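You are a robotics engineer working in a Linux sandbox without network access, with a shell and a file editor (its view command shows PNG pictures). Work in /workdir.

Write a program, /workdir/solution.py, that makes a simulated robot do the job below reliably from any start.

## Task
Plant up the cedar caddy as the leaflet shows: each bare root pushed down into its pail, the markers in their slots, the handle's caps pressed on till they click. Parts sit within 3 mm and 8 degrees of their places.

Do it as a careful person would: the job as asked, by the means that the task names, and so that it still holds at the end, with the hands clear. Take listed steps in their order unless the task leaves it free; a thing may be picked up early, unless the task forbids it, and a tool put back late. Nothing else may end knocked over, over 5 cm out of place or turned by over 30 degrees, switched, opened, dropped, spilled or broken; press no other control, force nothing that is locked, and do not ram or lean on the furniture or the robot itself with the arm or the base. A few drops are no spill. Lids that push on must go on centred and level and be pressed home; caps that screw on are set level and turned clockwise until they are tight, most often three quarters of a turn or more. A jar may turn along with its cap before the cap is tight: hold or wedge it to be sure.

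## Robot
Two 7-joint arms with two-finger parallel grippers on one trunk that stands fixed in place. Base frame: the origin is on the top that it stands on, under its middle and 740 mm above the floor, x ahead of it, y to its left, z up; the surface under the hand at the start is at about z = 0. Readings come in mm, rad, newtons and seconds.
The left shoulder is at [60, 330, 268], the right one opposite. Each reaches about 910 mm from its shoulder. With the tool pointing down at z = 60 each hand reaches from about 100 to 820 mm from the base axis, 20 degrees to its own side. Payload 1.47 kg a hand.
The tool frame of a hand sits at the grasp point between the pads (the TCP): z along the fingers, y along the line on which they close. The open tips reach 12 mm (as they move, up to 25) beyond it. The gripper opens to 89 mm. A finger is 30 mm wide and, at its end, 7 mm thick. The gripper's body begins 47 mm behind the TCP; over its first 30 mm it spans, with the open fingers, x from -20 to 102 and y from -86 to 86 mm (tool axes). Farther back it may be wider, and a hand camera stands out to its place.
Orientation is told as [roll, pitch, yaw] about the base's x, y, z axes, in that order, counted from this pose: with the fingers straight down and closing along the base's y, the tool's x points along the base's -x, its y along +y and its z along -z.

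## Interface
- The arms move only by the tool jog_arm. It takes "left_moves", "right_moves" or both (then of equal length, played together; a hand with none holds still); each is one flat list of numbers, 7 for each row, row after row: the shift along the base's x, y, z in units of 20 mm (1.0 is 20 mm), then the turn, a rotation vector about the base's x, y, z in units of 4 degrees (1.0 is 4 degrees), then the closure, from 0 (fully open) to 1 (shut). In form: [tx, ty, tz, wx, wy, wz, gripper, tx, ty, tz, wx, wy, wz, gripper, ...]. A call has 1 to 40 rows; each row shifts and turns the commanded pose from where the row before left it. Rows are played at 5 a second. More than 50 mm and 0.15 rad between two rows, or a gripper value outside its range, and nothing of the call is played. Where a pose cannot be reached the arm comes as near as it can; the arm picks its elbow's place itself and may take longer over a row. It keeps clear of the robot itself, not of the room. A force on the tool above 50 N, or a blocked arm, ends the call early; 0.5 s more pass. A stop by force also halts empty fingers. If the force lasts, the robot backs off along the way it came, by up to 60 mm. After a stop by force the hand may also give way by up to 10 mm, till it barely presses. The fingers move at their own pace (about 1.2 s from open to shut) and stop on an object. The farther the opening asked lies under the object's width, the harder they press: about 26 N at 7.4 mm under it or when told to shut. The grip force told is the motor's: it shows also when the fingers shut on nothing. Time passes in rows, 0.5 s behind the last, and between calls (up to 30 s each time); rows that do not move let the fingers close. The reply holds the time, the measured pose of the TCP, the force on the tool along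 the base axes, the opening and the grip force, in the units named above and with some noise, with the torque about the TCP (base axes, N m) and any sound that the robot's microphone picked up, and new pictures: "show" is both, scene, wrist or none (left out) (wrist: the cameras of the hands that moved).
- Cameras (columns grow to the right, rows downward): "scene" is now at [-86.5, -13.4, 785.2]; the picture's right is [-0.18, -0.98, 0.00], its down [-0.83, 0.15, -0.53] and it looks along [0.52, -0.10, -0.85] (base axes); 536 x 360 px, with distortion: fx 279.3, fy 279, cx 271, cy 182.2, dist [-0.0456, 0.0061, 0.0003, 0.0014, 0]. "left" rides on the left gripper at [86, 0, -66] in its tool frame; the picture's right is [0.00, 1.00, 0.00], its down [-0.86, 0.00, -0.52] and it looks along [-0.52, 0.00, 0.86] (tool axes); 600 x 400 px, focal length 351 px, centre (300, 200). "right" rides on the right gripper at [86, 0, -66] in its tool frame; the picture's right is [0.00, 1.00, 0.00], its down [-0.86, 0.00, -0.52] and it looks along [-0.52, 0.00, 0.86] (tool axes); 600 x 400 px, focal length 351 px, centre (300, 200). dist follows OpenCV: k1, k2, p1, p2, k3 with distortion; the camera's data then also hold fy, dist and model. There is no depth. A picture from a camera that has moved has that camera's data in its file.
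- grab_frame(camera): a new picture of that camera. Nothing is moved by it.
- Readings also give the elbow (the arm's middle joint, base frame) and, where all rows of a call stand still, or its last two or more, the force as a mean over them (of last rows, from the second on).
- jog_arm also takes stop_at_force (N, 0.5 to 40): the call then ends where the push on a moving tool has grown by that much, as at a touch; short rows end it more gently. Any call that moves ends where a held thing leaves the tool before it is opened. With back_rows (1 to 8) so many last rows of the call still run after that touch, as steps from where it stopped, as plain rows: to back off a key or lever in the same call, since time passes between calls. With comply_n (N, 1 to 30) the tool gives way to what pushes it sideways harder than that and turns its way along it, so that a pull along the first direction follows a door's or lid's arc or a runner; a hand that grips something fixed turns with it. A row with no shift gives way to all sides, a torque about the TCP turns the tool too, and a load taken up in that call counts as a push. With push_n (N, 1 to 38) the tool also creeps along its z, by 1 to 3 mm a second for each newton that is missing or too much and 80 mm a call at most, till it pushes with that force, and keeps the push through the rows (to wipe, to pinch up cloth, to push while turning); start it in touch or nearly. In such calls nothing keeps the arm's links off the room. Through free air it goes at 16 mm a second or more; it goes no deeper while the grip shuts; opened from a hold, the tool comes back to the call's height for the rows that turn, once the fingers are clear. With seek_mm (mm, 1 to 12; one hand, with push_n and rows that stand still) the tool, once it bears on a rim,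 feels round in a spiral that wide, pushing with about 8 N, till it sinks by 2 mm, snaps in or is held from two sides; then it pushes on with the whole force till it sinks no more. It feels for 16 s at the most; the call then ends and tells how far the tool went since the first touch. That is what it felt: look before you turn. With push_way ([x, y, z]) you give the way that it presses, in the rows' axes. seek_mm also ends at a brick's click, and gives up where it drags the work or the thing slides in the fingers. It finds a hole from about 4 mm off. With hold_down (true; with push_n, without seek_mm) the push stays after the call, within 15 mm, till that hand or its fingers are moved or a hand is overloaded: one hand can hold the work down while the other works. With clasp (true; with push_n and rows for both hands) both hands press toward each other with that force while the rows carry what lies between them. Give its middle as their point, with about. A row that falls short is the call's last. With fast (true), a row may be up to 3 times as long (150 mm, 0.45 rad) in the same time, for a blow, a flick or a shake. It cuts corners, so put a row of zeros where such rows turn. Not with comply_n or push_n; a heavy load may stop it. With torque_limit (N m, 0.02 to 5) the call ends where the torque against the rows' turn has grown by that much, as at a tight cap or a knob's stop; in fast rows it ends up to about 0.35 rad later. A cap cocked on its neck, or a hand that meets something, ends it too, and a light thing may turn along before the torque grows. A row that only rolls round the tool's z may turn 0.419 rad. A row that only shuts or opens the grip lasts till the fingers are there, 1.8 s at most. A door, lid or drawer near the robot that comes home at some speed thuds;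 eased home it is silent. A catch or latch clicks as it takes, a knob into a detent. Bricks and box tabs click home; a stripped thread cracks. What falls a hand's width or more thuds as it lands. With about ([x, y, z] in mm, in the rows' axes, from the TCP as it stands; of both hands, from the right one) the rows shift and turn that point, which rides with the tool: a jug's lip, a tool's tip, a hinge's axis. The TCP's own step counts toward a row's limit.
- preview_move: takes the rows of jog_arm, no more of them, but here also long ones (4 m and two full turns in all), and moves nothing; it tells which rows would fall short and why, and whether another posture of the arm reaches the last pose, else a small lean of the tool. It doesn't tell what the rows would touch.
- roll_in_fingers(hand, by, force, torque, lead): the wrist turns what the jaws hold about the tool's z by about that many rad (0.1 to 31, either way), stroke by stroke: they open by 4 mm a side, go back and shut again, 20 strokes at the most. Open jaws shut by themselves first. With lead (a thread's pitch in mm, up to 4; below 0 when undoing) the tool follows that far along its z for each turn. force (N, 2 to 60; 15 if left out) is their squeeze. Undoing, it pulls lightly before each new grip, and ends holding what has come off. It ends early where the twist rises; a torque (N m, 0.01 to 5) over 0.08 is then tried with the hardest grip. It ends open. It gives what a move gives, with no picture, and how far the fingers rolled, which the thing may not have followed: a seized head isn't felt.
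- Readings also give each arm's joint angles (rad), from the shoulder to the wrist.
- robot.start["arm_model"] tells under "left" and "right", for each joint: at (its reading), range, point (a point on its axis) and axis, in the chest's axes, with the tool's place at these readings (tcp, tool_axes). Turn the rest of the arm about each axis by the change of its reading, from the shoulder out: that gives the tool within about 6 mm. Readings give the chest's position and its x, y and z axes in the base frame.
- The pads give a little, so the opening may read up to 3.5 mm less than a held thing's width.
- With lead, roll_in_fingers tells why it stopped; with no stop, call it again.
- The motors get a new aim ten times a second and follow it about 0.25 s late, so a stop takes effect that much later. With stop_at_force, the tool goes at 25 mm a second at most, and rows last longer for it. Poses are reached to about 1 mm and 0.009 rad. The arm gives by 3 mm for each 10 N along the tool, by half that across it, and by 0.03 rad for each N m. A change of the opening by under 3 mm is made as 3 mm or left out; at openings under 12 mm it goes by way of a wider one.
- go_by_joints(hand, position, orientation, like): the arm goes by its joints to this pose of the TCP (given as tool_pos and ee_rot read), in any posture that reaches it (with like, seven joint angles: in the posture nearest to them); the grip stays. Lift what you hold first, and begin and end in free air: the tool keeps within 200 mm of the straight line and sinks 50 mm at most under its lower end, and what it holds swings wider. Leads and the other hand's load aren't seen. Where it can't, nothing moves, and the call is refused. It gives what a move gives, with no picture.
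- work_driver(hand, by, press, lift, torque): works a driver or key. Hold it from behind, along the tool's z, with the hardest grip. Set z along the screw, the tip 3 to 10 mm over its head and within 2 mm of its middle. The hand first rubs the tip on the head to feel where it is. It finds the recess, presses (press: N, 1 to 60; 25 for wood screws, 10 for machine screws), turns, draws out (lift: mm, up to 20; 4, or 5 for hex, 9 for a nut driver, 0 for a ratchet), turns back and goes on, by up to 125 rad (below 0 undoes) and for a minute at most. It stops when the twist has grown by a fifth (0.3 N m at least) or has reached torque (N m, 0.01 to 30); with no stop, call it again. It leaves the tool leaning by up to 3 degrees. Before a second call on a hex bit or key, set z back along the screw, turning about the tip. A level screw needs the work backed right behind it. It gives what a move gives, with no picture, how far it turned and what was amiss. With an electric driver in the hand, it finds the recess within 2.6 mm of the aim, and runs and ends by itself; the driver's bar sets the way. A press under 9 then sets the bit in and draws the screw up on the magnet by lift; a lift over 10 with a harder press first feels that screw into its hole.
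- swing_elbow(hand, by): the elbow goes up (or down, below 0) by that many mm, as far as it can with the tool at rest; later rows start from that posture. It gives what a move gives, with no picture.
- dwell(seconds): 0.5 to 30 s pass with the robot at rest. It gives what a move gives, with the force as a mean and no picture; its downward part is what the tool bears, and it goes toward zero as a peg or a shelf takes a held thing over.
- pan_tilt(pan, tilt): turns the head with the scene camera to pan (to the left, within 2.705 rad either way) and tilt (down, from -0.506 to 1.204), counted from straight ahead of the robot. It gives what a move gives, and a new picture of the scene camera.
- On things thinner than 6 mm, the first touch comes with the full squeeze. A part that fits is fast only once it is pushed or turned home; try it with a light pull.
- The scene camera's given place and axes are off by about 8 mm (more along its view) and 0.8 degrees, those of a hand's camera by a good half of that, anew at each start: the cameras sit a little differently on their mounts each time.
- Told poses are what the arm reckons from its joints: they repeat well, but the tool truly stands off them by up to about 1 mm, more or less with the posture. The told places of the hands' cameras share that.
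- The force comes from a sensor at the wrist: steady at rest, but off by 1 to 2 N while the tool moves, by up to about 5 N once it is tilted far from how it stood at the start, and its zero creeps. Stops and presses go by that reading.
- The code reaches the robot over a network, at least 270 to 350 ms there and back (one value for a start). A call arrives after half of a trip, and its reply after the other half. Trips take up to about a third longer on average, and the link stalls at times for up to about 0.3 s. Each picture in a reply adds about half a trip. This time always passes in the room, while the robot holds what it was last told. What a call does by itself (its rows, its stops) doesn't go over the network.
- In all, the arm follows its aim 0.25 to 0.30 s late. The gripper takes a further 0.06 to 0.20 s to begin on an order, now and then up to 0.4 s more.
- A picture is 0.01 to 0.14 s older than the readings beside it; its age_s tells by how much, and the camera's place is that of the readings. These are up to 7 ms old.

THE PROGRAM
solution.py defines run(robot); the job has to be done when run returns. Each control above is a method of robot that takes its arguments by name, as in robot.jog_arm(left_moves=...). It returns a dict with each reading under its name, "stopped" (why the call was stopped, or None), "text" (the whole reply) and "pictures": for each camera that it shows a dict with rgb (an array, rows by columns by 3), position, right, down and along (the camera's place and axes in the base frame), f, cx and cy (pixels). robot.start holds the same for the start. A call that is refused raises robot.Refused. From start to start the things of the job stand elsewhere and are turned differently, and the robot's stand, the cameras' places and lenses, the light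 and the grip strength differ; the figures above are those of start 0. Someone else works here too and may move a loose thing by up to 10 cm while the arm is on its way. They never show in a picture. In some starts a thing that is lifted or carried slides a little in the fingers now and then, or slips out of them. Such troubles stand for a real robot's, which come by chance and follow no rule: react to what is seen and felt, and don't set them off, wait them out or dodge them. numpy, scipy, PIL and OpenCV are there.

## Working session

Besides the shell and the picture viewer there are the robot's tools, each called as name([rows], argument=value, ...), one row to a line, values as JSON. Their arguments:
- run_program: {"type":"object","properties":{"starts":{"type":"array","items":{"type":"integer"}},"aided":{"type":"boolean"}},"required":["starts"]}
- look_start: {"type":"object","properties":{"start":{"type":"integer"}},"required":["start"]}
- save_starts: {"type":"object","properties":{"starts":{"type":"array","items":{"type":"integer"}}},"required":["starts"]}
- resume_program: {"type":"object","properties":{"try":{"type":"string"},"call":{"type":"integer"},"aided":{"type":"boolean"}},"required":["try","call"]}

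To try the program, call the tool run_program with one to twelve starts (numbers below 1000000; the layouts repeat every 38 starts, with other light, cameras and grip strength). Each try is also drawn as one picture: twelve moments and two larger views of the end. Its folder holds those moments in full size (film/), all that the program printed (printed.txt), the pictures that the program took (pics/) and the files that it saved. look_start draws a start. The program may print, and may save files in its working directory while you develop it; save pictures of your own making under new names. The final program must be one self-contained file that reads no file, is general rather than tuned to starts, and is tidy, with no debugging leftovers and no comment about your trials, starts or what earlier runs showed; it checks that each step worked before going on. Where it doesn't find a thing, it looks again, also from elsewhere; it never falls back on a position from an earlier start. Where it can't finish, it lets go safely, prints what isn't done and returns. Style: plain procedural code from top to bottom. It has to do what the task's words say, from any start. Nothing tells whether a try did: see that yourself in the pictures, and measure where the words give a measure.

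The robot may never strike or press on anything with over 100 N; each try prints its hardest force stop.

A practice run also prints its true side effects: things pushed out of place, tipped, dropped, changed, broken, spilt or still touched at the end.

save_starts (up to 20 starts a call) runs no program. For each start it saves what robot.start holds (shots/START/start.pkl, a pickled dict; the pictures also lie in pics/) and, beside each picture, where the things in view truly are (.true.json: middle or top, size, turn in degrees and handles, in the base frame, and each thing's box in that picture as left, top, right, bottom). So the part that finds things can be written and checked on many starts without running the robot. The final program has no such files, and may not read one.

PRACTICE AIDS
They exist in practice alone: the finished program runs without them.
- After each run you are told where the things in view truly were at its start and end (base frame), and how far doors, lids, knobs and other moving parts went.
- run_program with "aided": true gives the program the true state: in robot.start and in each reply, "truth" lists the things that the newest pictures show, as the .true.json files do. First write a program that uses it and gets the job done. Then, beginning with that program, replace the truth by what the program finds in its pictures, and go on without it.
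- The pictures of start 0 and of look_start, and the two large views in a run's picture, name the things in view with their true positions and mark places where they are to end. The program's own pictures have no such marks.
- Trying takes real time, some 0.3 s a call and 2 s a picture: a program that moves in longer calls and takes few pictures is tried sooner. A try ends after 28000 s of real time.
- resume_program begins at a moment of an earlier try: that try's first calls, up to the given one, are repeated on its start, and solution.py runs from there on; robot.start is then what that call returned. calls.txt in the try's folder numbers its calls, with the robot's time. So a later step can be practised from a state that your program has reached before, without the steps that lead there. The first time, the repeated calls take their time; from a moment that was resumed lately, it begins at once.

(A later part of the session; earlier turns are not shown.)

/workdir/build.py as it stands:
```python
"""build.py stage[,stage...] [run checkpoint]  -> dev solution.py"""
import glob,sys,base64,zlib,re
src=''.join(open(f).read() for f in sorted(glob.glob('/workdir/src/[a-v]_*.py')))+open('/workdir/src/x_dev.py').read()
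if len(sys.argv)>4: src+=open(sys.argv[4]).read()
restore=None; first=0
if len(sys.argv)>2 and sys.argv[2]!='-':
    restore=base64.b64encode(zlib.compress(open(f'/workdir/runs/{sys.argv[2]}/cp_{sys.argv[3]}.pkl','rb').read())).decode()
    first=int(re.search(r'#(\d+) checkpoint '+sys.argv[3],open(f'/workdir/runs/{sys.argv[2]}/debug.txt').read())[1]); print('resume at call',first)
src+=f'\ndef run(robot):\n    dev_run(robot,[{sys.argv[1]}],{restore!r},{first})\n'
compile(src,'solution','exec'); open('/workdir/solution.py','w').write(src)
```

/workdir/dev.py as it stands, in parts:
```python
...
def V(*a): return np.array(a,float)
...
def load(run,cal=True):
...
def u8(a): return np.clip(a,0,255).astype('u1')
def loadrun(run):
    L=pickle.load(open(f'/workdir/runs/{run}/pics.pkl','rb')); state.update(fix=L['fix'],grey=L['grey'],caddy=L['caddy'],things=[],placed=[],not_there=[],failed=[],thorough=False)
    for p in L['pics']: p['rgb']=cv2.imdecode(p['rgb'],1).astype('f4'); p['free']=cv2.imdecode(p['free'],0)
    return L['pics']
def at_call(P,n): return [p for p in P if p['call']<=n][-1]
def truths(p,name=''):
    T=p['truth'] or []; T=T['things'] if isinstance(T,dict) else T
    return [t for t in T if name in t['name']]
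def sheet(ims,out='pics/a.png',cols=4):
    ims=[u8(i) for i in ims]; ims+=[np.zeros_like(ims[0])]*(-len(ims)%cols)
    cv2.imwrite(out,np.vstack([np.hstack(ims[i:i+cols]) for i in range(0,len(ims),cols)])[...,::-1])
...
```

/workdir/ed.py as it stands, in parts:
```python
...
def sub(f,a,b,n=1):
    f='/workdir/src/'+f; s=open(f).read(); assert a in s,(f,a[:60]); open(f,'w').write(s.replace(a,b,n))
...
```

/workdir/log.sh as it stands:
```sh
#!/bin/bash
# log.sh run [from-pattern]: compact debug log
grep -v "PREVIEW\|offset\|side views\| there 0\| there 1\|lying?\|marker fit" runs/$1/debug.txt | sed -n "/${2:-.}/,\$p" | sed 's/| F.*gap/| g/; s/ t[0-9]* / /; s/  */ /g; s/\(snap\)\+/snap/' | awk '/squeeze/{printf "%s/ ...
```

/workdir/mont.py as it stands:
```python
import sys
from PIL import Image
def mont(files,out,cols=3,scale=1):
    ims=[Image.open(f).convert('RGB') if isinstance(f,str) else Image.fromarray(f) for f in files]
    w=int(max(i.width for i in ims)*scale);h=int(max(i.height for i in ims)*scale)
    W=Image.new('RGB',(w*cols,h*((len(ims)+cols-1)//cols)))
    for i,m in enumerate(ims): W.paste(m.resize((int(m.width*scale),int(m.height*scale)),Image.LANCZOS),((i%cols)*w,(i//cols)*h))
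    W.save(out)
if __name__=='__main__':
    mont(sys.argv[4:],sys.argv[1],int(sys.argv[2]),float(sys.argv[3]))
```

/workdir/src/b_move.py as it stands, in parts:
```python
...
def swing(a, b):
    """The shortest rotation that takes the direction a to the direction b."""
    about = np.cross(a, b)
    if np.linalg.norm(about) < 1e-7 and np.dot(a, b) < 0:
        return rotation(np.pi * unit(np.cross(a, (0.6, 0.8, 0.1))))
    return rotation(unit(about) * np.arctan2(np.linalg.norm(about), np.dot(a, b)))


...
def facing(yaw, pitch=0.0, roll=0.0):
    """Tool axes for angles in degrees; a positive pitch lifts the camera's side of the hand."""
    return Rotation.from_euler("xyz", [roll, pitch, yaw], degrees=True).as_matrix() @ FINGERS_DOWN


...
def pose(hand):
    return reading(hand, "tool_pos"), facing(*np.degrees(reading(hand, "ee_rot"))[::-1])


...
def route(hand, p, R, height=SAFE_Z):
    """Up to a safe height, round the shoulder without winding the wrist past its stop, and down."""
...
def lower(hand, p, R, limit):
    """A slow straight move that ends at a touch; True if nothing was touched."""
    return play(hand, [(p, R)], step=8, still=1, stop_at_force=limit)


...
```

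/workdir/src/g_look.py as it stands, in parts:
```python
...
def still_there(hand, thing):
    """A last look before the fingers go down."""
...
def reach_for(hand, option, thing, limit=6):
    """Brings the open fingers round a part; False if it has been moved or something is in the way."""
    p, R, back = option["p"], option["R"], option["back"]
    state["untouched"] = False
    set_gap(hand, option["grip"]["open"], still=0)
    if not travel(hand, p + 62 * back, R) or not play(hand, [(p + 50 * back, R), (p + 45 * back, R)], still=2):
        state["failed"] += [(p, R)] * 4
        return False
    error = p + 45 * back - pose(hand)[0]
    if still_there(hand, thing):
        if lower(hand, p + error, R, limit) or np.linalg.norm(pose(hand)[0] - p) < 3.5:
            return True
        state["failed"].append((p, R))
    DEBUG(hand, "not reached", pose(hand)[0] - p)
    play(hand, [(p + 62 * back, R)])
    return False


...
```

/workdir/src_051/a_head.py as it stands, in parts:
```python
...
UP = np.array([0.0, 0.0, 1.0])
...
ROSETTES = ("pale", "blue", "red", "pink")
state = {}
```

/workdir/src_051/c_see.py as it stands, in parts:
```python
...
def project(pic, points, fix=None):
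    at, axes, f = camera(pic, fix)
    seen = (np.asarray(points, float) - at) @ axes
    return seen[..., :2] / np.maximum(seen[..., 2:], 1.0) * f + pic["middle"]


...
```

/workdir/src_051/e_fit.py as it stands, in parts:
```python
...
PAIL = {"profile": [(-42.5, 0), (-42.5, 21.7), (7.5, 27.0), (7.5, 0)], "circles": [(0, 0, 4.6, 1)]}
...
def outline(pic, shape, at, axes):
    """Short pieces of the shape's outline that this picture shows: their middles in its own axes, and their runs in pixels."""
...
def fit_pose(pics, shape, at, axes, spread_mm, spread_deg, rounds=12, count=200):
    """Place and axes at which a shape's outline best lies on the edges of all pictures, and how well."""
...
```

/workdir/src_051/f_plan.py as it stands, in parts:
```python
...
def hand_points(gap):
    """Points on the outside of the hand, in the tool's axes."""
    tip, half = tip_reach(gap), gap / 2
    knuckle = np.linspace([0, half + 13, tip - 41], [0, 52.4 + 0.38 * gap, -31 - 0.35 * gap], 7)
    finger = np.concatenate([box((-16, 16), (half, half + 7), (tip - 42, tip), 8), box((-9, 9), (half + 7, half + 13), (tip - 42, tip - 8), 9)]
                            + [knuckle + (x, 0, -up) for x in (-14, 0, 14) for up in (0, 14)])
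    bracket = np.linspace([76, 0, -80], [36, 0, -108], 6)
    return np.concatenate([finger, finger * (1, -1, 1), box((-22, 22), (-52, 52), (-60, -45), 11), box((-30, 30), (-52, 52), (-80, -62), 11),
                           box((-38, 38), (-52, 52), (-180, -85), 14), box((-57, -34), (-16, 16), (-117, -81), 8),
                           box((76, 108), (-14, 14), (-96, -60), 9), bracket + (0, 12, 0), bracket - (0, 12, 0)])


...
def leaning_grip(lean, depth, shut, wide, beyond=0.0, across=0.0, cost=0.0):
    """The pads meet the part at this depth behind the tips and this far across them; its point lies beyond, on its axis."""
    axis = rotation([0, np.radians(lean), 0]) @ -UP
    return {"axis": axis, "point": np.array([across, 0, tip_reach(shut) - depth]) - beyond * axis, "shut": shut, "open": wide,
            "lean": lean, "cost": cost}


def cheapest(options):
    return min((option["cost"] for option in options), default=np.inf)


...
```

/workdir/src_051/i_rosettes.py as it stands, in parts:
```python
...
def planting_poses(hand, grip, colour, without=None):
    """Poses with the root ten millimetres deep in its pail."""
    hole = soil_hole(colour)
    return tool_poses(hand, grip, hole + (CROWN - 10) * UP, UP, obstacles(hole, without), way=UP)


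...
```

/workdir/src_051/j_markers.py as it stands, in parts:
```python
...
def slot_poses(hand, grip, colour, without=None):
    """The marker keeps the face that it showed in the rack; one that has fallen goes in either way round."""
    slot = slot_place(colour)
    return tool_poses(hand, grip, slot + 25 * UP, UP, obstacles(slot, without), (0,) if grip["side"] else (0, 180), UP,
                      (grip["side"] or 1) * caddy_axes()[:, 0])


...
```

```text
truly, at the start (base frame, mm): small green pail middle [302.0, 321.0, 31.0], turned -170.0 degrees; green marker middle [475.0, 185.0, 40.0], turned -90.0 degrees; small yellow pail middle [323.0, 119.0, 33.0], turned 17.0 degrees; yellow marker middle [475.0, 45.0, 40.0], turned -90.0 degrees; small white pail middle [429.0, 112.0, 33.0], turned -95.0 degrees; white marker middle [475.0, 255.0, 40.0], turned -90.0 degrees; small blue pail middle [543.0, 188.0, 30.0], turned -144.0 degrees; blue marker middle [475.0, 115.0, 40.0], turned -90.0 degrees; handle bar middle [174.0, -243.0, 7.0], turned -89.0 degrees; bare-root pale rosette middle [496.0, -132.0, 31.0], turned -89.0 degrees; bare-root blue rosette middle [331.0, -398.0, 38.0], turned -90.0 degrees; bare-root red rosette middle [433.0, -473.0, 17.0], turned -70.0 degrees; bare-root pink rosette middle [324.0, -501.0, 23.0], turned -154.0 degrees; wooden cap middle [244.0, 18.0, 19.0], turned -10.0 degrees; wooden cap middle [219.0, -189.0, 19.0], turned 54.0 degrees; cedar caddy middle [365.0, -90.0, 84.0], turned -90.0 degrees
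truly, at the end (base frame, mm): small green pail middle [375.0, 11.0, 41.0], turned 169.0 degrees; green marker middle [475.0, 185.0, 40.0], turned -90.0 degrees; small yellow pail middle [374.0, -55.0, 41.0], turned 38.0 degrees; yellow marker middle [475.0, 45.0, 40.0], turned -90.0 degrees; small white pail middle [375.0, -124.0, 41.0], turned -174.0 degrees; white marker middle [475.0, 255.0, 40.0], turned -90.0 degrees; small blue pail middle [375.0, -192.0, 41.0], turned 153.0 degrees; blue marker middle [475.0, 115.0, 40.0], turned -90.0 degrees; handle bar middle [174.0, -243.0, 7.0], turned -89.0 degrees; bare-root pale rosette middle [330.0, -364.0, 300.0], turned -8.0 degrees; bare-root blue rosette middle [331.0, -398.0, 38.0], turned -90.0 degrees; bare-root red rosette middle [433.0, -473.0, 17.0], turned -70.0 degrees; bare-root pink rosette middle [324.0, -501.0, 23.0], turned -154.0 degrees; wooden cap middle [244.0, 18.0, 19.0], turned -10.0 degrees; wooden cap middle [219.0, -189.0, 19.0], turned 54.0 degrees; cedar caddy middle [365.0, -90.0, 84.0], turned -90.0 degrees
Traceback (most recent call last):
  File "solution.py", line 2411, in dev_run
    st(); checkpoint(st.__name__); done.append(st.__name__)
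    ~~^^
  File "solution.py", line 1895, in plant_rosettes
    grip, place = measured, first_reachable(hand, planting_poses(hand, measured, colour))
                                                  ~~~~~~~~~~~~~~^^^^^^^^^^^^^^^^^^^^^^^^
  File "solution.py", line 1745, in planting_poses
    return tool_poses(hand, grip, hole + (CROWN - 10) * UP, UP, obstacles(hole, without), way=UP)
  File "solution.py", line 1049, in tool_poses
    options = [option for R in turned for option in rated(hand, grip, at - R @ grip["point"], R, columns, way)]
                                                    ~~~~~^^^^^^^^^^^^^^^^^^^^^^^^^^^^^^^^^^^^^^^^^^^^^^^^^^^^^
  File "solution.py", line 1025, in rated
    points, room = p + grip_points(grip) @ R.T, np.inf
                       ~~~~~~~~~~~^^^^^^
  File "solution.py", line 965, in grip_points
    shut = hand_points(grip["shut"])
TypeError: unhashable type: 'numpy.ndarray'
GIVEUP unhashable type: 'numpy.ndarray'
done ['seat_pails'] 201 calls 55 pics 596 s

start 42: the program ran to its end; ended at 441 s after 195 calls; force stops 0; side effects: pc plant0 is still touched; picture: runs/052_start42/film.png
truly, at the start (base frame, mm): small green pail middle [373.0, 198.0, 33.0], turned -102.0 degrees; green marker middle [475.0, 85.0, 40.0], turned -90.0 degrees; small yellow pail middle [300.0, 30.0, 33.0], turned -90.0 degrees; yellow marker middle [475.0, -55.0, 40.0], turned -90.0 degrees; small white pail middle [403.0, 25.0, 33.0], turned -69.0 degrees; white marker middle [475.0, 155.0, 40.0], turned -90.0 degrees; small blue pail middle [300.0, 120.0, 33.0], turned -90.0 degrees; blue marker middle [475.0, 15.0, 40.0], turned -90.0 degrees; handle bar middle [161.0, -128.0, 7.0], turned 90.0 degrees; bare-root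 pale rosette middle [504.0, -515.0, 31.0], turned -156.0 degrees; bare-root blue rosette middle [456.0, -589.0, 31.0], turned 81.0 degrees; bare-root red rosette middle [480.0, -426.0, 17.0], turned 101.0 degrees; bare-root pink rosette middle [331.0, -416.0, 38.0], turned -90.0 degrees; wooden cap middle [216.0, -533.0, 19.0], turned -120.0 degrees; caddy leaflet middle [636.0, -190.0, 134.0], turned -90.0 degrees; yellow t-shirt middle [232.0, -898.0, 2.0], its own corners (two of the hem, then the upper outer ends) [[-28.0, -1080.0, 2.0], [-28.0, -716.0, 3.0], [359.0, -624.0, 3.0], [359.0, -1173.0, 3.0]], the middle of its top edge [456.0, -898.0, 2.0], 100% lying open
truly, at the end (base frame, mm): small green pail middle [375.0, -89.0, 41.0], turned -2.0 degrees; green marker middle [475.0, 85.0, 40.0], turned -90.0 degrees; small yellow pail middle [376.0, -156.0, 41.0], turned -81.0 degrees; yellow marker middle [475.0, -55.0, 40.0], turned -90.0 degrees; small white pail middle [376.0, -225.0, 41.0], turned -170.0 degrees; white marker middle [475.0, 155.0, 40.0], turned -90.0 degrees; small blue pail middle [374.0, -293.0, 41.0], turned -100.0 degrees; blue marker middle [475.0, 15.0, 40.0], turned -90.0 degrees; handle bar middle [161.0, -128.0, 7.0], turned 90.0 degrees; bare-root pale rosette middle [331.0, -401.0, 299.0], turned -10.0 degrees; bare-root blue rosette middle [456.0, -589.0, 31.0], turned 81.0 degrees; bare-root red rosette middle [480.0, -426.0, 17.0], turned 101.0 degrees; bare-root pink rosette middle [331.0, -416.0, 38.0], turned -90.0 degrees; wooden cap middle [216.0, -533.0, 19.0], turned -120.0 degrees; wooden cap middle [201.0, -360.0, 19.0], turned 124.0 degrees; cedar caddy middle [365.0, -190.0, 84.0], turned -90.0 degrees
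Traceback (most recent call last):
  File "solution.py", line 2411, in dev_run
    st(); checkpoint(st.__name__); done.append(st.__name__)
    ~~^^
  File "solution.py", line 1895, in plant_rosettes
    grip, place = measured, first_reachable(hand, planting_poses(hand, measured, colour))
                                                  ~~~~~~~~~~~~~~^^^^^^^^^^^^^^^^^^^^^^^^
  File "solution.py", line 1745, in planting_poses
    return tool_poses(hand, grip, hole + (CROWN - 10) * UP, UP, obstacles(hole, without), way=UP)
  File "solution.py", line 1049, in tool_poses
    options = [option for R in turned for option in rated(hand, grip, at - R @ grip["point"], R, columns, way)]
                                                    ~~~~~^^^^^^^^^^^^^^^^^^^^^^^^^^^^^^^^^^^^^^^^^^^^^^^^^^^^^
  File "solution.py", line 1025, in rated
    points, room = p + grip_points(grip) @ R.T, np.inf
                       ~~~~~~~~~~~^^^^^^
  File "solution.py", line 965, in grip_points
    shut = hand_points(grip["shut"])
TypeError: unhashable type: 'numpy.ndarray'
GIVEUP unhashable type: 'numpy.ndarray'
done ['seat_pails'] 195 calls 55 pics 591 s

start 43: the program ran to its end; ended at 433 s after 206 calls; force stops 0; side effects: pc plant0 is still touched; picture: runs/052_start43/film.png
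truly, at the start (base frame, mm): small green pail middle [543.0, 297.0, 30.0], turned 63.0 degrees; green marker middle [475.0, 185.0, 40.0], turned -90.0 degrees; small yellow pail middle [300.0, 130.0, 33.0], turned -90.0 degrees; yellow marker middle [475.0, 45.0, 40.0], turned -90.0 degrees; small white pail middle [474.0, -55.0, 33.0], turned -69.0 degrees; white marker middle [475.0, 255.0, 40.0], turned -90.0 degrees; small blue pail middle [316.0, 307.0, 33.0], turned -82.0 degrees; blue marker middle [475.0, 115.0, 40.0], turned -90.0 degrees; handle bar middle [179.0, 45.0, 13.0], turned 107.0 degrees; bare-root pale rosette middle [387.0, -477.0, 31.0], turned -111.0 degrees; bare-root blue rosette middle [321.0, -468.0, 31.0], turned 11.0 degrees; bare-root red rosette middle [502.0, -347.0, 17.0], turned -38.0 degrees; bare-root pink rosette middle [331.0, -316.0, 38.0], turned -90.0 degrees; wooden cap middle [248.0, -270.0, 19.0], turned 22.0 degrees; wooden cap middle [246.0, -462.0, 19.0], turned 35.0 degrees; cedar caddy middle [365.0, -90.0, 84.0], turned -90.0 degrees
truly, at the end (base frame, mm): small green pail middle [375.0, 12.0, 41.0], turned 119.0 degrees; green marker middle [475.0, 185.0, 40.0], turned -90.0 degrees; small yellow pail middle [375.0, -56.0, 41.0], turned -140.0 degrees; yellow marker middle [475.0, 45.0, 40.0], turned -90.0 degrees; small white pail middle [375.0, -124.0, 41.0], turned -82.0 degrees; white marker middle [475.0, 255.0, 40.0], turned -90.0 degrees; small blue pail middle [375.0, -193.0, 41.0], turned -162.0 degrees; blue marker middle [475.0, 115.0, 40.0], turned -90.0 degrees; handle bar middle [178.0, 45.0, 13.0], turned 107.0 degrees; bare-root pale rosette middle [325.0, -362.0, 301.0], turned -45.0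 degrees; bare-root blue rosette middle [321.0, -468.0, 31.0], turned 11.0 degrees; bare-root red rosette middle [502.0, -347.0, 17.0], turned -38.0 degrees; bare-root pink rosette middle [331.0, -316.0, 38.0], turned -90.0 degrees; wooden cap middle [248.0, -270.0, 19.0], turned 22.0 degrees; wooden cap middle [246.0, -462.0, 19.0], turned 35.0 degrees; cedar caddy middle [365.0, -90.0, 84.0], turned -90.0 degrees
Traceback (most recent call last):
  File "solution.py", line 2411, in dev_run
    st(); checkpoint(st.__name__); done.append(st.__name__)
    ~~^^
  File "solution.py", line 1895, in plant_rosettes
    grip, place = measured, first_reachable(hand, planting_poses(hand, measured, colour))
                                                  ~~~~~~~~~~~~~~^^^^^^^^^^^^^^^^^^^^^^^^
  File "solution.py", line 1745, in planting_poses
    return tool_poses(hand, grip, hole + (CROWN - 10) * UP, UP, obstacles(hole, without), way=UP)
  File "solution.py", line 1049, in tool_poses
    options = [option for R in turned for option in rated(hand, grip, at - R @ grip["point"], R, columns, way)]
                                                    ~~~~~^^^^^^^^^^^^^^^^^^^^^^^^^^^^^^^^^^^^^^^^^^^^^^^^^^^^^
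  File "solution.py", line 1025, in rated
    points, room = p + grip_points(grip) @ R.T, np.inf
                       ~~~~~~~~~~~^^^^^^
  File "solution.py", line 965, in grip_points
    shut = hand_points(grip["shut"])
TypeError: unhashable type: 'numpy.ndarray'
GIVEUP unhashable type: 'numpy.ndarray'
done ['seat_pails'] 206 calls 62 pics 609 s

start 44: the program ran to its end; ended at 429 s after 193 calls; force stops 0; side effects: pc plant0 is still touched; picture: runs/052_start44/film.png
truly, at the start (base frame, mm): small green pail middle [424.0, 215.0, 33.0], turned -112.0 degrees; green marker middle [475.0, 135.0, 40.0], turned -90.0 degrees; small yellow pail middle [483.0, -168.0, 33.0], turned -45.0 degrees; yellow marker middle [475.0, -5.0, 40.0], turned -90.0 degrees; small white pail middle [390.0, 80.0, 33.0], turned -90.0 degrees; white marker middle [475.0, 205.0, 40.0], turned -90.0 degrees; small blue pail middle [313.0, 219.0, 33.0], turned 11.0 degrees; blue marker middle [475.0, 65.0, 40.0], turned -90.0 degrees; handle bar middle [215.0, -96.0, 19.0], turned 105.0 degrees; bare-root pale rosette middle [498.0, -445.0, 31.0], turned 134.0 degrees; bare-root blue rosette middle [384.0, -519.0, 31.0], turned -179.0 degrees; bare-root red rosette middle [493.0, -383.0, 17.0], turned 172.0 degrees; bare-root pink rosette middle [331.0, -366.0, 38.0], turned -90.0 degrees; wooden cap middle [210.0, -387.0, 19.0], turned -123.0 degrees; cedar caddy middle [365.0, -140.0, 84.0], turned -90.0 degrees; planting board middle [365.0, -140.0, 18.0], turned -90.0 degrees
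truly, at the end (base frame, mm): small green pail middle [374.0, -38.0, 41.0], turned -11.0 degrees; green marker middle [475.0, 135.0, 40.0], turned -90.0 degrees; small yellow pail middle [376.0, -105.0, 41.0], turned -25.0 degrees; yellow marker middle [475.0, -5.0, 40.0], turned -90.0 degrees; small white pail middle [374.0, -173.0, 41.0], turned 159.0 degrees; white marker middle [475.0, 205.0, 40.0], turned -90.0 degrees; small blue pail middle [374.0, -242.0, 41.0], turned -49.0 degrees; blue marker middle [475.0, 65.0, 40.0], turned -90.0 degrees; handle bar middle [215.0, -96.0, 19.0], turned 105.0 degrees; bare-root pale rosette middle [333.0, -396.0, 300.0], turned 169.0 degrees; bare-root blue rosette middle [384.0, -519.0, 31.0], turned -179.0 degrees; bare-root red rosette middle [493.0, -383.0, 17.0], turned 172.0 degrees; bare-root pink rosette middle [331.0, -365.0, 38.0], turned -90.0 degrees; wooden cap middle [210.0, -387.0, 19.0], turned -123.0 degrees; wooden cap middle [222.0, -491.0, 19.0], turned -4.0 degrees; cedar caddy middle [365.0, -140.0, 84.0], turned -90.0 degrees
Traceback (most recent call last):
  File "solution.py", line 2411, in dev_run
    st(); checkpoint(st.__name__); done.append(st.__name__)
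    ~~^^
  File "solution.py", line 1895, in plant_rosettes
    grip, place = measured, first_reachable(hand, planting_poses(hand, measured, colour))
                                                  ~~~~~~~~~~~~~~^^^^^^^^^^^^^^^^^^^^^^^^
  File "solution.py", line 1745, in planting_poses
    return tool_poses(hand, grip, hole + (CROWN - 10) * UP, UP, obstacles(hole, without), way=UP)
  File "solution.py", line 1049, in tool_poses
    options = [option for R in turned for option in rated(hand, grip, at - R @ grip["point"], R, columns, way)]
                                                    ~~~~~^^^^^^^^^^^^^^^^^^^^^^^^^^^^^^^^^^^^^^^^^^^^^^^^^^^^^
  File "solution.py", line 1025, in rated
    points, room = p + grip_points(grip) @ R.T, np.inf
                       ~~~~~~~~~~~^^^^^^
  File "solution.py", line 965, in grip_points
    shut = hand_points(grip["shut"])
TypeError: unhashable type: 'numpy.ndarray'
GIVEUP unhashable type: 'numpy.ndarray'
done ['seat_pails'] 193 calls 55 pics 578 s

start 45: the program ran to its end; ended at 444 s after 206 calls; force stops 0; side effects: pc plant0 is still touched; picture: runs/052_start45/film.png
truly, at the start (base frame, mm): small green pail middle [435.0, 277.0, 30.0], turned -92.0 degrees; green marker middle [475.0, 135.0, 40.0], turned -90.0 degrees; small yellow pail middle [300.0, 80.0, 33.0], turned -90.0 degrees; yellow marker middle [475.0, -5.0, 40.0], turned -90.0 degrees; small white pail middle [467.0, -105.0, 33.0], turned 176.0 degrees; white marker middle [475.0, 205.0, 40.0], turned -90.0 degrees; small blue pail middle [319.0, 188.0, 33.0], turned -73.0 degrees; blue marker middle [475.0, 65.0, 40.0], turned -90.0 degrees; handle bar middle [180.0, -389.0, 12.0], turned 96.0 degrees; bare-root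 pale rosette middle [477.0, -411.0, 31.0], turned -163.0 degrees; bare-root blue rosette middle [389.0, -546.0, 23.0], turned -78.0 degrees; bare-root red rosette middle [508.0, -475.0, 17.0], turned -13.0 degrees; bare-root pink rosette middle [331.0, -366.0, 38.0], turned -90.0 degrees; wooden cap middle [274.0, -106.0, 19.0], turned 46.0 degrees; wooden cap middle [214.0, -128.0, 19.0], turned 4.0 degrees; cedar caddy middle [365.0, -140.0, 84.0], turned -90.0 degrees
truly, at the end (base frame, mm): small green pail middle [376.0, -39.0, 41.0], turned -104.0 degrees; green marker middle [475.0, 135.0, 40.0], turned -90.0 degrees; small yellow pail middle [375.0, -106.0, 41.0], turned -91.0 degrees; yellow marker middle [475.0, -5.0, 40.0], turned -90.0 degrees; small white pail middle [374.0, -173.0, 41.0], turned 145.0 degrees; white marker middle [475.0, 205.0, 40.0], turned -90.0 degrees; small blue pail middle [374.0, -242.0, 41.0], turned -142.0 degrees; blue marker middle [475.0, 65.0, 40.0], turned -90.0 degrees; handle bar middle [179.0, -389.0, 12.0], turned 96.0 degrees; bare-root pale rosette middle [329.0, -404.0, 300.0], turned -100.0 degrees; bare-root blue rosette middle [389.0, -546.0, 23.0], turned -78.0 degrees; bare-root red rosette middle [508.0, -475.0, 17.0], turned -13.0 degrees; bare-root pink rosette middle [331.0, -366.0, 38.0], turned -90.0 degrees; wooden cap middle [274.0, -106.0, 19.0], turned 46.0 degrees; wooden cap middle [214.0, -128.0, 19.0], turned 4.0 degrees; cedar caddy middle [365.0, -140.0, 84.0], turned -90.0 degrees
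Traceback (most recent call last):
  File "solution.py", line 2411, in dev_run
    st(); checkpoint(st.__name__); done.append(st.__name__)
    ~~^^
  File "solution.py", line 1895, in plant_rosettes
    grip, place = measured, first_reachable(hand, planting_poses(hand, measured, colour))
                                                  ~~~~~~~~~~~~~~^^^^^^^^^^^^^^^^^^^^^^^^
  File "solution.py", line 1745, in planting_poses
    return tool_poses(hand, grip, hole + (CROWN - 10) * UP, UP, obstacles(hole, without), way=UP)
  File "solution.py", line 1049, in tool_poses
    options = [option for R in turned for option in rated(hand, grip, at - R @ grip["point"], R, columns, way)]
                                                    ~~~~~^^^^^^^^^^^^^^^^^^^^^^^^^^^^^^^^^^^^^^^^^^^^^^^^^^^^^
  File "solution.py", line 1025, in rated
    points, room = p + grip_points(grip) @ R.T, np.inf
                       ~~~~~~~~~~~^^^^^^
  File "solution.py", line 965, in grip_points
    shut = hand_points(grip["shut"])
TypeError: unhashable type: 'numpy.ndarray'
GIVEUP unhashable type: 'numpy.ndarray'
done ['seat_pails'] 206 calls 62 pics 585 s
```

```bash
cd /workdir; W=170 ./log.sh 052_start38 | head -40; for s in 67 71 72 74 39 40 41 42 43 44 45; do echo == $s; grep -c "pail down" runs/052_start$s/debug.txt;  grep "SHORT\|STOP\|THUD\|not there\|not reached\|shove\|pinch\|travel failed" runs/052_start$s/debug.txt | cut -c1-150; done
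```

```text
#49 l [364.6 -88.8 0. ] ((pai None [376. 111.] 5.72) (pai None [426. 231.] 4.01) (pai None [298. 132.] 3.73) (pai None [323. 304.] 2.55) (ros pale [ 499. -264.] 4.00) (ro
#49 checkpoint look_round
#56 l pail white [376.7 111.4 51.9] [-0.01 0. 1. ] 0.86 34 (4.94 12.77 0 54 68) | g 88.7 0.1 
#59 l not reached [-0.7 -0.2 44.8] | g 67.9 0.2 
#67 l pail white [376.7 111.2 52. ] [-0.02 0. 1. ] 0.85 34 (4.92 12.81 0 54 68) | g 67.9 0.0 
#70 l not reached [-0.8 -0.5 44.4] | g 67.9 0.0 
#78 l pail white [376.7 111.2 51.8] [-0.02 0. 1. ] 0.86 34 (5.13 12.48 0 54 68) | g 67.9 0.2 
#81 l not reached [-1.1 0.3 45. ] | g 67.9 0.1 
#89 l pail white [376.6 111.5 51.7] [-0.02 0.01 1. ] 0.86 34 (4.86 12.91 0 54 68) | g 67.9 0.1 
#92 l not reached [-1.1 -0.3 44.6] | g 67.9 0.1 
#100 l pail white [376.6 111.3 51.9] [-0.02 0. 1. ] 0.86 34 (5.03 12.63 0 54 68) | g 67.9 0.1 
#103 l not reached [-1.2 0.1 45.6] | g 67.9 0.0 
#111 l pail white [376.6 111.5 51.9] [-0.02 0.01 1. ] 0.85 35 (4.83 12.97 0 54 68) | g 67.9 0.1 
#114 l not reached [-0.5 0.1 45.5] | g 67.9 0.0 
#122 l pail white [376.5 111.3 51.8] [-0.02 0. 1. ] 0.86 34 (4.88 12.87 0 54 68) | g 67.9 0.1 
#125 l not reached [-0.5 0.2 44.5] | g 67.9 0.1 
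#133 l pail white [376.7 111.2 51.8] [-0.02 0.01 1. ] 0.86 34 (4.88 12.88 0 54 68) | g 67.9 0.3 
#136 l not reached [-0.3 0.4 45.2] | g 67.9 0.0 
#144 l pail white [376.5 111.4 51.8] [-0.02 0. 1. ] 0.85 34 (4.88 12.88 0 54 68) | g 67.9 0.2 
#147 l not reached [-1.2 0.4 44.6] | g 67.9 0.1 
#155 l pail white [376.7 111.1 51.8] [-0.02 -0. 1. ] 0.86 34 (4.99 12.69 0 54 68) | g 67.9 0.0 
#158 l not reached [-1.3 0.3 45.3] | g 67.9 0.0 
#166 l pail white [376.6 111.1 51.5] [-0.02 -0. 1. ] 0.86 34 (4.94 12.77 0 54 68) | g 67.9 0.2 
#169 l not reached [-1.1 -0.3 44.9] | g 67.9 0.0 
#177 l pail white [376.6 111.3 51.9] [-0.02 0. 1. ] 0.86 34 (4.96 12.75 0 54 68) | g 67.9 0.1 
#180 l not reached [-0.9 -0.8 44.3] | g 67.9 0.0 
#188 l pail white [376.5 111.4 52. ] [-0.02 0.01 1. ] 0.85 37 (4.42 13.74 0 54 68) | g 67.9 0.1 
#191 l not reached [-0.5 0.4 45.3] | g 67.9 0.0 
#199 l pail white [376.7 111.3 51.9] [-0.01 0. 1. ] 0.86 34 (5.08 12.53 0 54 68) | g 67.9 0.1 
#202 l not reached [-0.4 -0.3 45.3] | g 67.9 0.0 
#210 l pail white [376.7 111.4 51.9] [-0.01 0.01 1. ] 0.86 35 (5.17 12.40 0 54 68) | g 67.9 0.0 
#213 l not reached [-0.6 0.3 45. ] | g 67.9 0.1 
#221 l pail white [376.6 111.2 51.6] [-0.02 0.01 1. ] 0.87 34 (5.10 12.51 0 54 68) | g 67.9 0.1 
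#224 l not reached [-1.1 0.4 45.6] | g 67.9 0.1 
#232 l pail white [376.6 111.2 51.9] [-0.01 -0. 1. ] 0.85 34 (5.17 12.39 0 54 68) | g 67.9 0.1 
#235 l not reached [-1. -0. 45.1] | g 67.9 0.1 
#243 l pail white [376.7 111.1 52.1] [-0.02 0. 1. ] 0.87 34 (5.10 12.52 0 54 68) | g 67.9 0.1 
#246 l not reached [-0.6 -0.4 45. ] | g 67.9 0.0 
#254 l pail white [376.7 111. 52. ] [-0.01 -0. 1. ] 0.85 34 (5.05 12.58 0 54 68) | g 67.9 0.0 
#257 l not reached [-0.8 -0.1 45.4] | g 67.9 0.1 
== 67
4
== 71
4
#63 STOP stopped in row 4 (right hand): the held thing left the tool; the commanded pose is now the
#196 STOP stopped in row 1 (right hand): the held thing left the tool; the commanded pose is now the
== 72
5
#170 t415 r not there pail [ 419.7 -451.  48. ] | F [-0.2 -0.1 -0.1] gap 88.8 0.0  
#245 STOP stopped in row 2 (right hand): the held thing left the tool; the commanded pose is now the
#250 STOP stopped in row 2 (right hand): the held thing left the tool; the commanded pose is now the
== 74
4
#105 t250 l not reached [-0.1 -0.4 45.4] | F [-0.1 -0.1 0.1] gap 68.0 0.1  
#183 STOP stopped in row 2 (right hand): the held thing left the tool; the commanded pose is now the
== 39
4
#109 STOP stopped in row 4 (left hand): the held thing left the tool; the commanded pose is now the 
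#232 STOP stopped in row 1 (right hand): the held thing left the tool; the commanded pose is now the
#233 STOP stopped in row 1 (right hand): the held thing left the tool; the commanded pose is now the
== 40
4
#174 STOP stopped in row 2 (right hand): the held thing left the tool; the commanded pose is now the
#184 STOP stopped in row 2 (right hand): the held thing left the tool; the commanded pose is now the
== 41
4
#171 STOP stopped in row 2 (right hand): the held thing left the tool; the commanded pose is now the
== 42
4
== 43
4
#59 t155 l not reached [-1.3 -0.2 44.8] | F [0.1 0.1 0. ] gap 68.0 0.1  
#187 STOP stopped in row 2 (right hand): the held thing left the tool; the commanded pose is now the
== 44
4
#184 STOP stopped in row 18 (right hand): the held thing left the tool; the commanded pose is now th
== 45
4
#109 t257 l not reached [-0.8 -0.4 44.6] | F [-0.2 0.2 0.6] gap 67.9 0.1  
```

```bash
cd /workdir; grep -h " there [01]" runs/052_start38/debug.txt | cut -c1-70 | head -8; for s in 74 43 45 72 40; do grep -h " there [01]" runs/052_start$s/debug.txt | cut -c1-60 | sed 's/|.*//' | tr '\n' ';'; echo; done; cat > t_x.py <<'E'
from dev import *
P=loadrun('052_start38')
print(state['fix'])
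ims=[]
for n in (58,69):
    p=at_call(P,n); print(n,p['call'],p['poses']['left'][0],[(t['name'],t['centre']) for t in truths(p,'white pail')])
    at=V(376.7,111.4,51.9)
    a,A,c=fit_pose([p],PAIL,at,swing(UP,V(-0.01,0,1)),1,0.2,6,80); print(a-at,c)
    for q in (at,a):
        im=u8(p['rgb']).copy()
        pts,_=outline(p,PAIL,q,A); px=project(p,q+pts@A.T)
        for x,y in px: cv2.circle(im,(int(round(x)),int(round(y))),1,(255,0,255),-1)
        ims.append(im)
sheet(ims,cols=2)
E
python t_x.py
```

```text
#59 t159 l there 0.20 [-3.4 2.5 0.4] | F [ 0.1 -0.5 0. ] gap 67.9 0.2 
#70 t181 l there 0.20 [0.7 3.5 1.1] | F [ 0.3 -0.5 -0.1] gap 67.9 0.0 
#81 t202 l there 0.20 [-0.9 2.2 0.8] | F [ 0.3 -0.4 0.1] gap 67.9 0.1 
#92 t224 l there 0.19 [-0.2 0.6 1.1] | F [-0.1 -0.6 0. ] gap 67.9 0.1 
#103 t246 l there 0.19 [-1.  2.2 0.8] | F [ 0.3 -0.4 0.1] gap 67.9 0.0
#114 t267 l there 0.20 [-0.5 1.3 -1. ] | F [ 0.4 -0.3 0.1] gap 67.9 0.
#125 t289 l there 0.19 [-4.7 -0.7 0.6] | F [ 0.5 -0.3 0.1] gap 67.9 0.
#136 t310 l there 0.20 [-0.9 1.5 -0.5] | F [ 0.2 -0.7 0. ] gap 67.9 0.
#59 t157 l there 0.72 [ 0.38 -0.95 -0.81] ;#82 t204 l there 0.81 [ 0.13 -0.15 0.14] ;#105 t250 l there 0.09 [ 1. -2.5 -0.4] ;#122 t279 l there 0.88 [-0.46 0.31 -0.45] ;#146 t325 l there 0.76 [-0.1 0. -2.1] ;#170 t376 r there 0.92 ;
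#59 t155 l there 0.34 [ 5. -3.1 -1.3] ;#76 t184 l there 0.77 [ 0.5 -0.3 -1.5] ;#99 t227 l there 0.85 [ 0.19 0.08 -0.79] ;#122 t272 l there 0.85 [-0.24 0.16 -0.53] ;#145 t319 l there 0.83 [-0.55 -0.14 -0.53] ;#169 t367 r there 0.90 ;
#59 t155 l there 0.81 [-0.7 0.2 -1.7] ;#85 t207 l there 0.81 [-0.35 0.57 -0.89] ;#109 t257 l there 0.12 [-0.09 -0.71 0.19] ;#126 t286 l there 0.84 [-0.1 1.2 -1.8] ;#149 t332 l there 0.77 [-0.5 1. -0.7] ;#174 t383 r there 0.91 ;
#87 t230 l there 0.83 [ 0.45 0.43 -0.99] ;#126 t315 l there 0.87 [ 0.41 0.59 -0.44] ;#150 t370 l there 0.82 [ 0.26 0.28 -0.11] ;#198 t476 l there 0.79 [0.4 0.2 1.7] ;#222 t528 r there 0.87 ;
#59 t154 l there 0.83 [-0.17 0.28 -0.87] ;#85 t205 l there 0.86 [-0.2 -0.08 -0.38] ;#108 t248 l there 0.86 [-0.4 0.1 -1.2] ;#131 t297 l there 0.82 [-0. -1.5 -1.3] ;#156 t347 r there 0.93 ;
{'left': array([ 0.88,  2.37,  5.81,  0.27,  0.42, -0.06, -1.42]), 'right': array([-1.93,  3.43, -3.12, -0.13,  0.17, -0.48, -0.19])}
58 55 [330.2  -4.3 215.6] [('small white pail', [378.0, 110.0, 33.0])]
[-0.22 -0.21  0.25] 0.7913327491026678
69 66 [330.   -4.3 215.7] [('small white pail', [378.0, 110.0, 33.0])]
[ 0.28 -0.63  0.86] 0.778968561154829
```

View /workdir/pics/a.png

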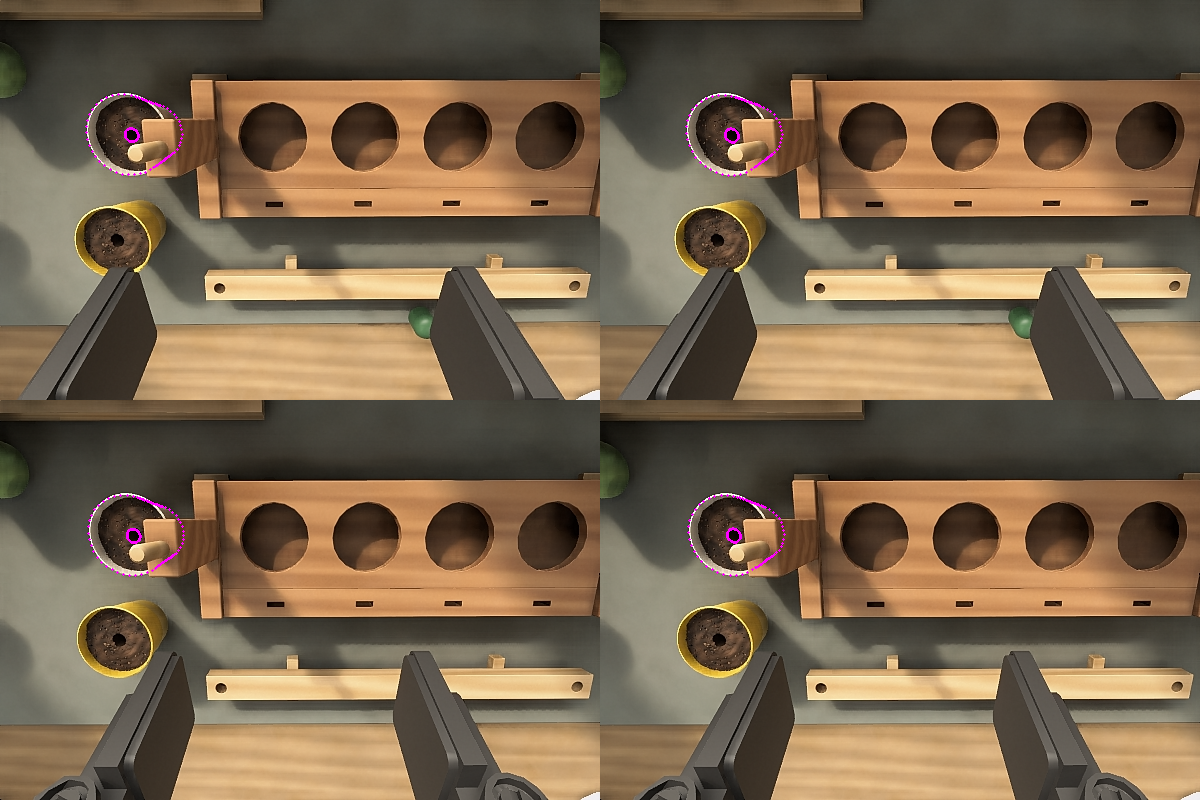

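```bash
cd /workdir; sed -i 's/for n in (58,69)/for n in (59,70)/' t_x.py; python t_x.py
```

```text
{'left': array([ 0.88,  2.37,  5.81,  0.27,  0.42, -0.06, -1.42]), 'right': array([-1.93,  3.43, -3.12, -0.13,  0.17, -0.48, -0.19])}
59 59 [375.8 111.3 108.1] [('small white pail', [378.0, 110.0, 33.0])]
[-3.49  2.31  0.49] 0.20059017477187369
70 70 [375.7 110.7 107.8] [('small white pail', [378.0, 110.0, 33.0])]
[0.95 4.3  0.04] 0.20259775020433374
```

View /workdir/pics/a.png

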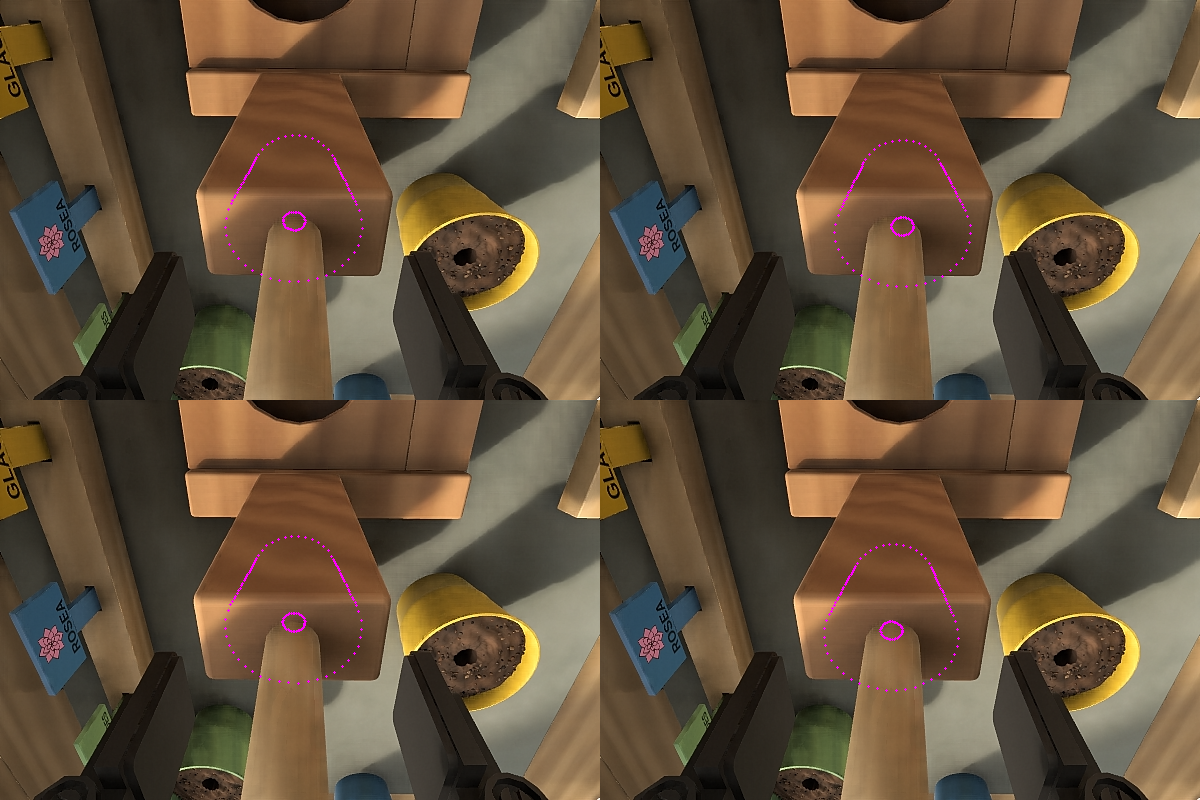

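```bash
cd /workdir; cat > e1.py <<'E'
from ed import *
sub('f_plan.py','''bracket = np.linspace([76, 0, -80], [36, 0, -108], 6)''','''bracket = np.concatenate([np.linspace([76, y, -80], [36, y, -108], 7) for y in (-12, -4, 4, 12)])''')
sub('f_plan.py',''', bracket + (0, 12, 0), bracket - (0, 12, 0)])''',''', bracket])''')
sub('f_plan.py','''    shut = hand_points(grip["shut"])
    return np.concatenate([hand_points(grip["open"]), shut''','''    shut = hand_points(float(grip["shut"]))
    return np.concatenate([hand_points(float(grip["open"])), shut''')
sub('g_with.py','hand_points(grip["shut"])','hand_points(float(grip["shut"]))')
sub('g_look.py','''    if still_there(hand, thing):
        if lower(hand, p + error, R, limit) or np.linalg.norm(pose(hand)[0] - p) < 3.5:
            return True
        state["failed"].append((p, R))
''','''    hidden = np.linalg.norm(thing["at"] - thing.get("last tried at", np.inf)) < 3
    if (still_there(hand, thing) or hidden) and (lower(hand, p + error, R, limit) or np.linalg.norm(pose(hand)[0] - p) < 3.5):
        return True
    thing["last tried at"] = thing["at"]
    state["failed"].append((p, R))
''')
sub('g_look.py','''    """Brings the open fingers round a part; False if it has been moved or something is in the way."""''','''    """Brings the open fingers round a part; False if it has been moved or something is in the way.

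    A part that has been measured again at the same place is only hidden if the last look does not show it.
    """''')
E
python e1.py; grep -n "hand_points(" src/*.py | cut -c1-140; W=150 ./log.sh 052_start72 "checkpoint look" | head -30
```

```text
src/f_plan.py:25:def hand_points(gap):
src/f_plan.py:38:    shut = hand_points(float(grip["shut"]))
src/f_plan.py:39:    return np.concatenate([hand_points(float(grip["open"])), shut[shut[:, 2] > 10]])
src/f_plan.py:209:    options, points, tried = [], hand_points(0), []
src/g_with.py:92:    points = np.vstack([hand_points(float(grip["shut"])), grip["point"] - hanging * grip["axis"]]) @ Q.T
#76 checkpoint look_round
#84 l pail white [388.9 79.5 52.6] [-0.02 -0. 1. ] 0.89 82 (14.65 7.81 0 54 68) | g 88.8 0.0 
#95 l pail down [-0.1 -0. 10.6] 9.00 [ 0. 0. 11.4] [ 0. 0. -1.] | g 54.0 22.0 stopped in row 5 (left hand): the force on the too
#106 l held [ 2.6 -0.5 12.7] [ 0.04 0.06 -1. ] was [ 0. 0. 11.4] [ 0. 0. -1.] (0.73 0.73 0.73 0.73 0.73) 0.74 | g 54.0 21.1 
#110 l pail down [ 0.3 -0.3 1.4] 7.45 [ 2.6 -0.5 12.7] [ 0.04 0.06 -1. ] | g 54.0 22.2 
#116 l seated [ 0.7 -0.39 0.35] | g 68.0 0.2 
#123 l pail yellow [299.2 79.8 50.5] [-0.01 0. 1. ] 0.85 158 (18.09 7.36 0 54 68) | g 68.0 0.2 
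#133 l pail down [-0.19 0.1 0.46] 9.00 [ 0. 0. 11.4] [ 0. 0. -1.] | g 54.0 22.3 
#140 l seated [-1. -0.4 0.8] | g 68.0 0.0 
#147 l pail blue [362.9 229.1 51.4] [-0.01 0.01 1. ] 0.83 165 (36.53 10.59 0 54 68) | g 68.0 0.2 
#157 l pail down [-0.1 0. 1.5] 5.38 [ 0. 0. 11.4] [ 0. 0. -1.] | g 54.0 21.4 
#163 l seated [-0.38 -0.61 0.64] | g 68.0 0.2 
#170 r not there pail [ 419.7 -451. 48. ] | g 88.8 0.0 
#195 l pail green [551.7 188.7 47. ] [0.27 0.01 0.96] 0.84 104 (36.93 11.16 -12 54 68) | g 68.0 0.1 
#205 l pail down [0.4 0.5 1.7] 9.11 [-1.6 0. 14.5] [ 0.21 0. -0.98] | g 54.0 24.0 
#211 l seated [-0.58 0.73 0.94] | g 68.0 0.0 
#211 checkpoint seat_pails
#219 r rosette pale [ 430.6 -530.3 44.4] [0. 0. 1.] 1.00 388 (14.64 6.74 0 32.40 48.40) | g 88.8 0.1 
36.90/0.03 35.30/0.03 33.70/0.30 32.10/1.10 !#245 31.10/0.37 !#250 29.50/1.63 #264 r held [-0.3 -1.5 13.2] [ 0.01 0. -1. ] was [ 0. 0. 15.5] [ 0. 0. -1.] (0.72 0.72 0.72 0.44 0.60) 0.72 | g 30.0 1.6 
Traceback (most recent call last):
 File "solution.py", line 2411, in dev_run
 st(); checkpoint(st.__name__); done.append(st.__name__)
 ~~^^
 File "solution.py", line 1895, in plant_rosettes
 grip, place = measured, first_reachable(hand, planting_poses(hand, measured, colour))
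 ~~~~~~~~~~~~~~^^^^^^^^^^^^^^^^^^^^^^^^
 File "solution.py", line 1745, in planting_poses
 return tool_poses(hand, grip, hole + (CROWN - 10) * UP, UP, obstacles(hole, without), way=UP)
 File "solution.py", line 1049, in tool_poses
 options = [option for R in turned for option in rated(hand, grip, at - R @ grip["point"], R, columns, way)]
```

```bash
cd /workdir; cat > t_x.py <<'E'
from dev import *
P=loadrun('052_start72')
s=pickle.load(open('runs/052_start72/cp_seat_pails.pkl','rb')); state.update(s)
g=dict(leaning_grip(0,9,32,48),shut=np.array(30.),open=np.array(30.)+9)
print(len(planting_poses('right',g,'pale')))
for c in MARKERS: print([round(o['room'],1) for o in slot_poses('left',dict(leaning_grip(0,5,3,20),side=0),c)], [round(o['room'],1) for o in slot_poses('right',dict(leaning_grip(0,5,3,20),side=0),c)])
for c in ROSETTES: print([(len(o),round(cheapest(o),1)) for o in [planting_poses('right',leaning_grip(l,7,35,46),c) for l in (0,44,-44,26)]])
state['aim']={'right':(V(170,-380,90),facing(150,20))}
for p,R in route('right',V(375,-100,120),facing(180))[:3]: print(p)
E
python t_x.py; python build.py look_round,seat_pails,plant_rosettes,set_markers,fit_handle,press_caps
```

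```text
20
[3.5, 3.5] [3.5, 3.5]
[3.5, 3.5] [3.5, 3.5]
[3.5, 3.5] [3.5, 3.5]
[3.5, 3.5] [3.5, 3.5]
[(20, np.float64(3.2)), (14, np.float64(13.6)), (19, np.float64(13.5)), (13, np.float64(8.1))]
[(34, np.float64(3.2)), (22, np.float64(13.5)), (27, np.float64(13.5)), (31, np.float64(7.6))]
[(34, np.float64(3.2)), (24, np.float64(13.5)), (27, np.float64(13.6)), (31, np.float64(7.6))]
[(22, np.float64(3.4)), (16, np.float64(13.5)), (17, np.float64(13.7)), (15, np.float64(7.6))]
[ 196.55 -392.07  190.  ]
[ 196.55 -392.07  250.  ]
[ 222.52 -385.76  250.  ]
```

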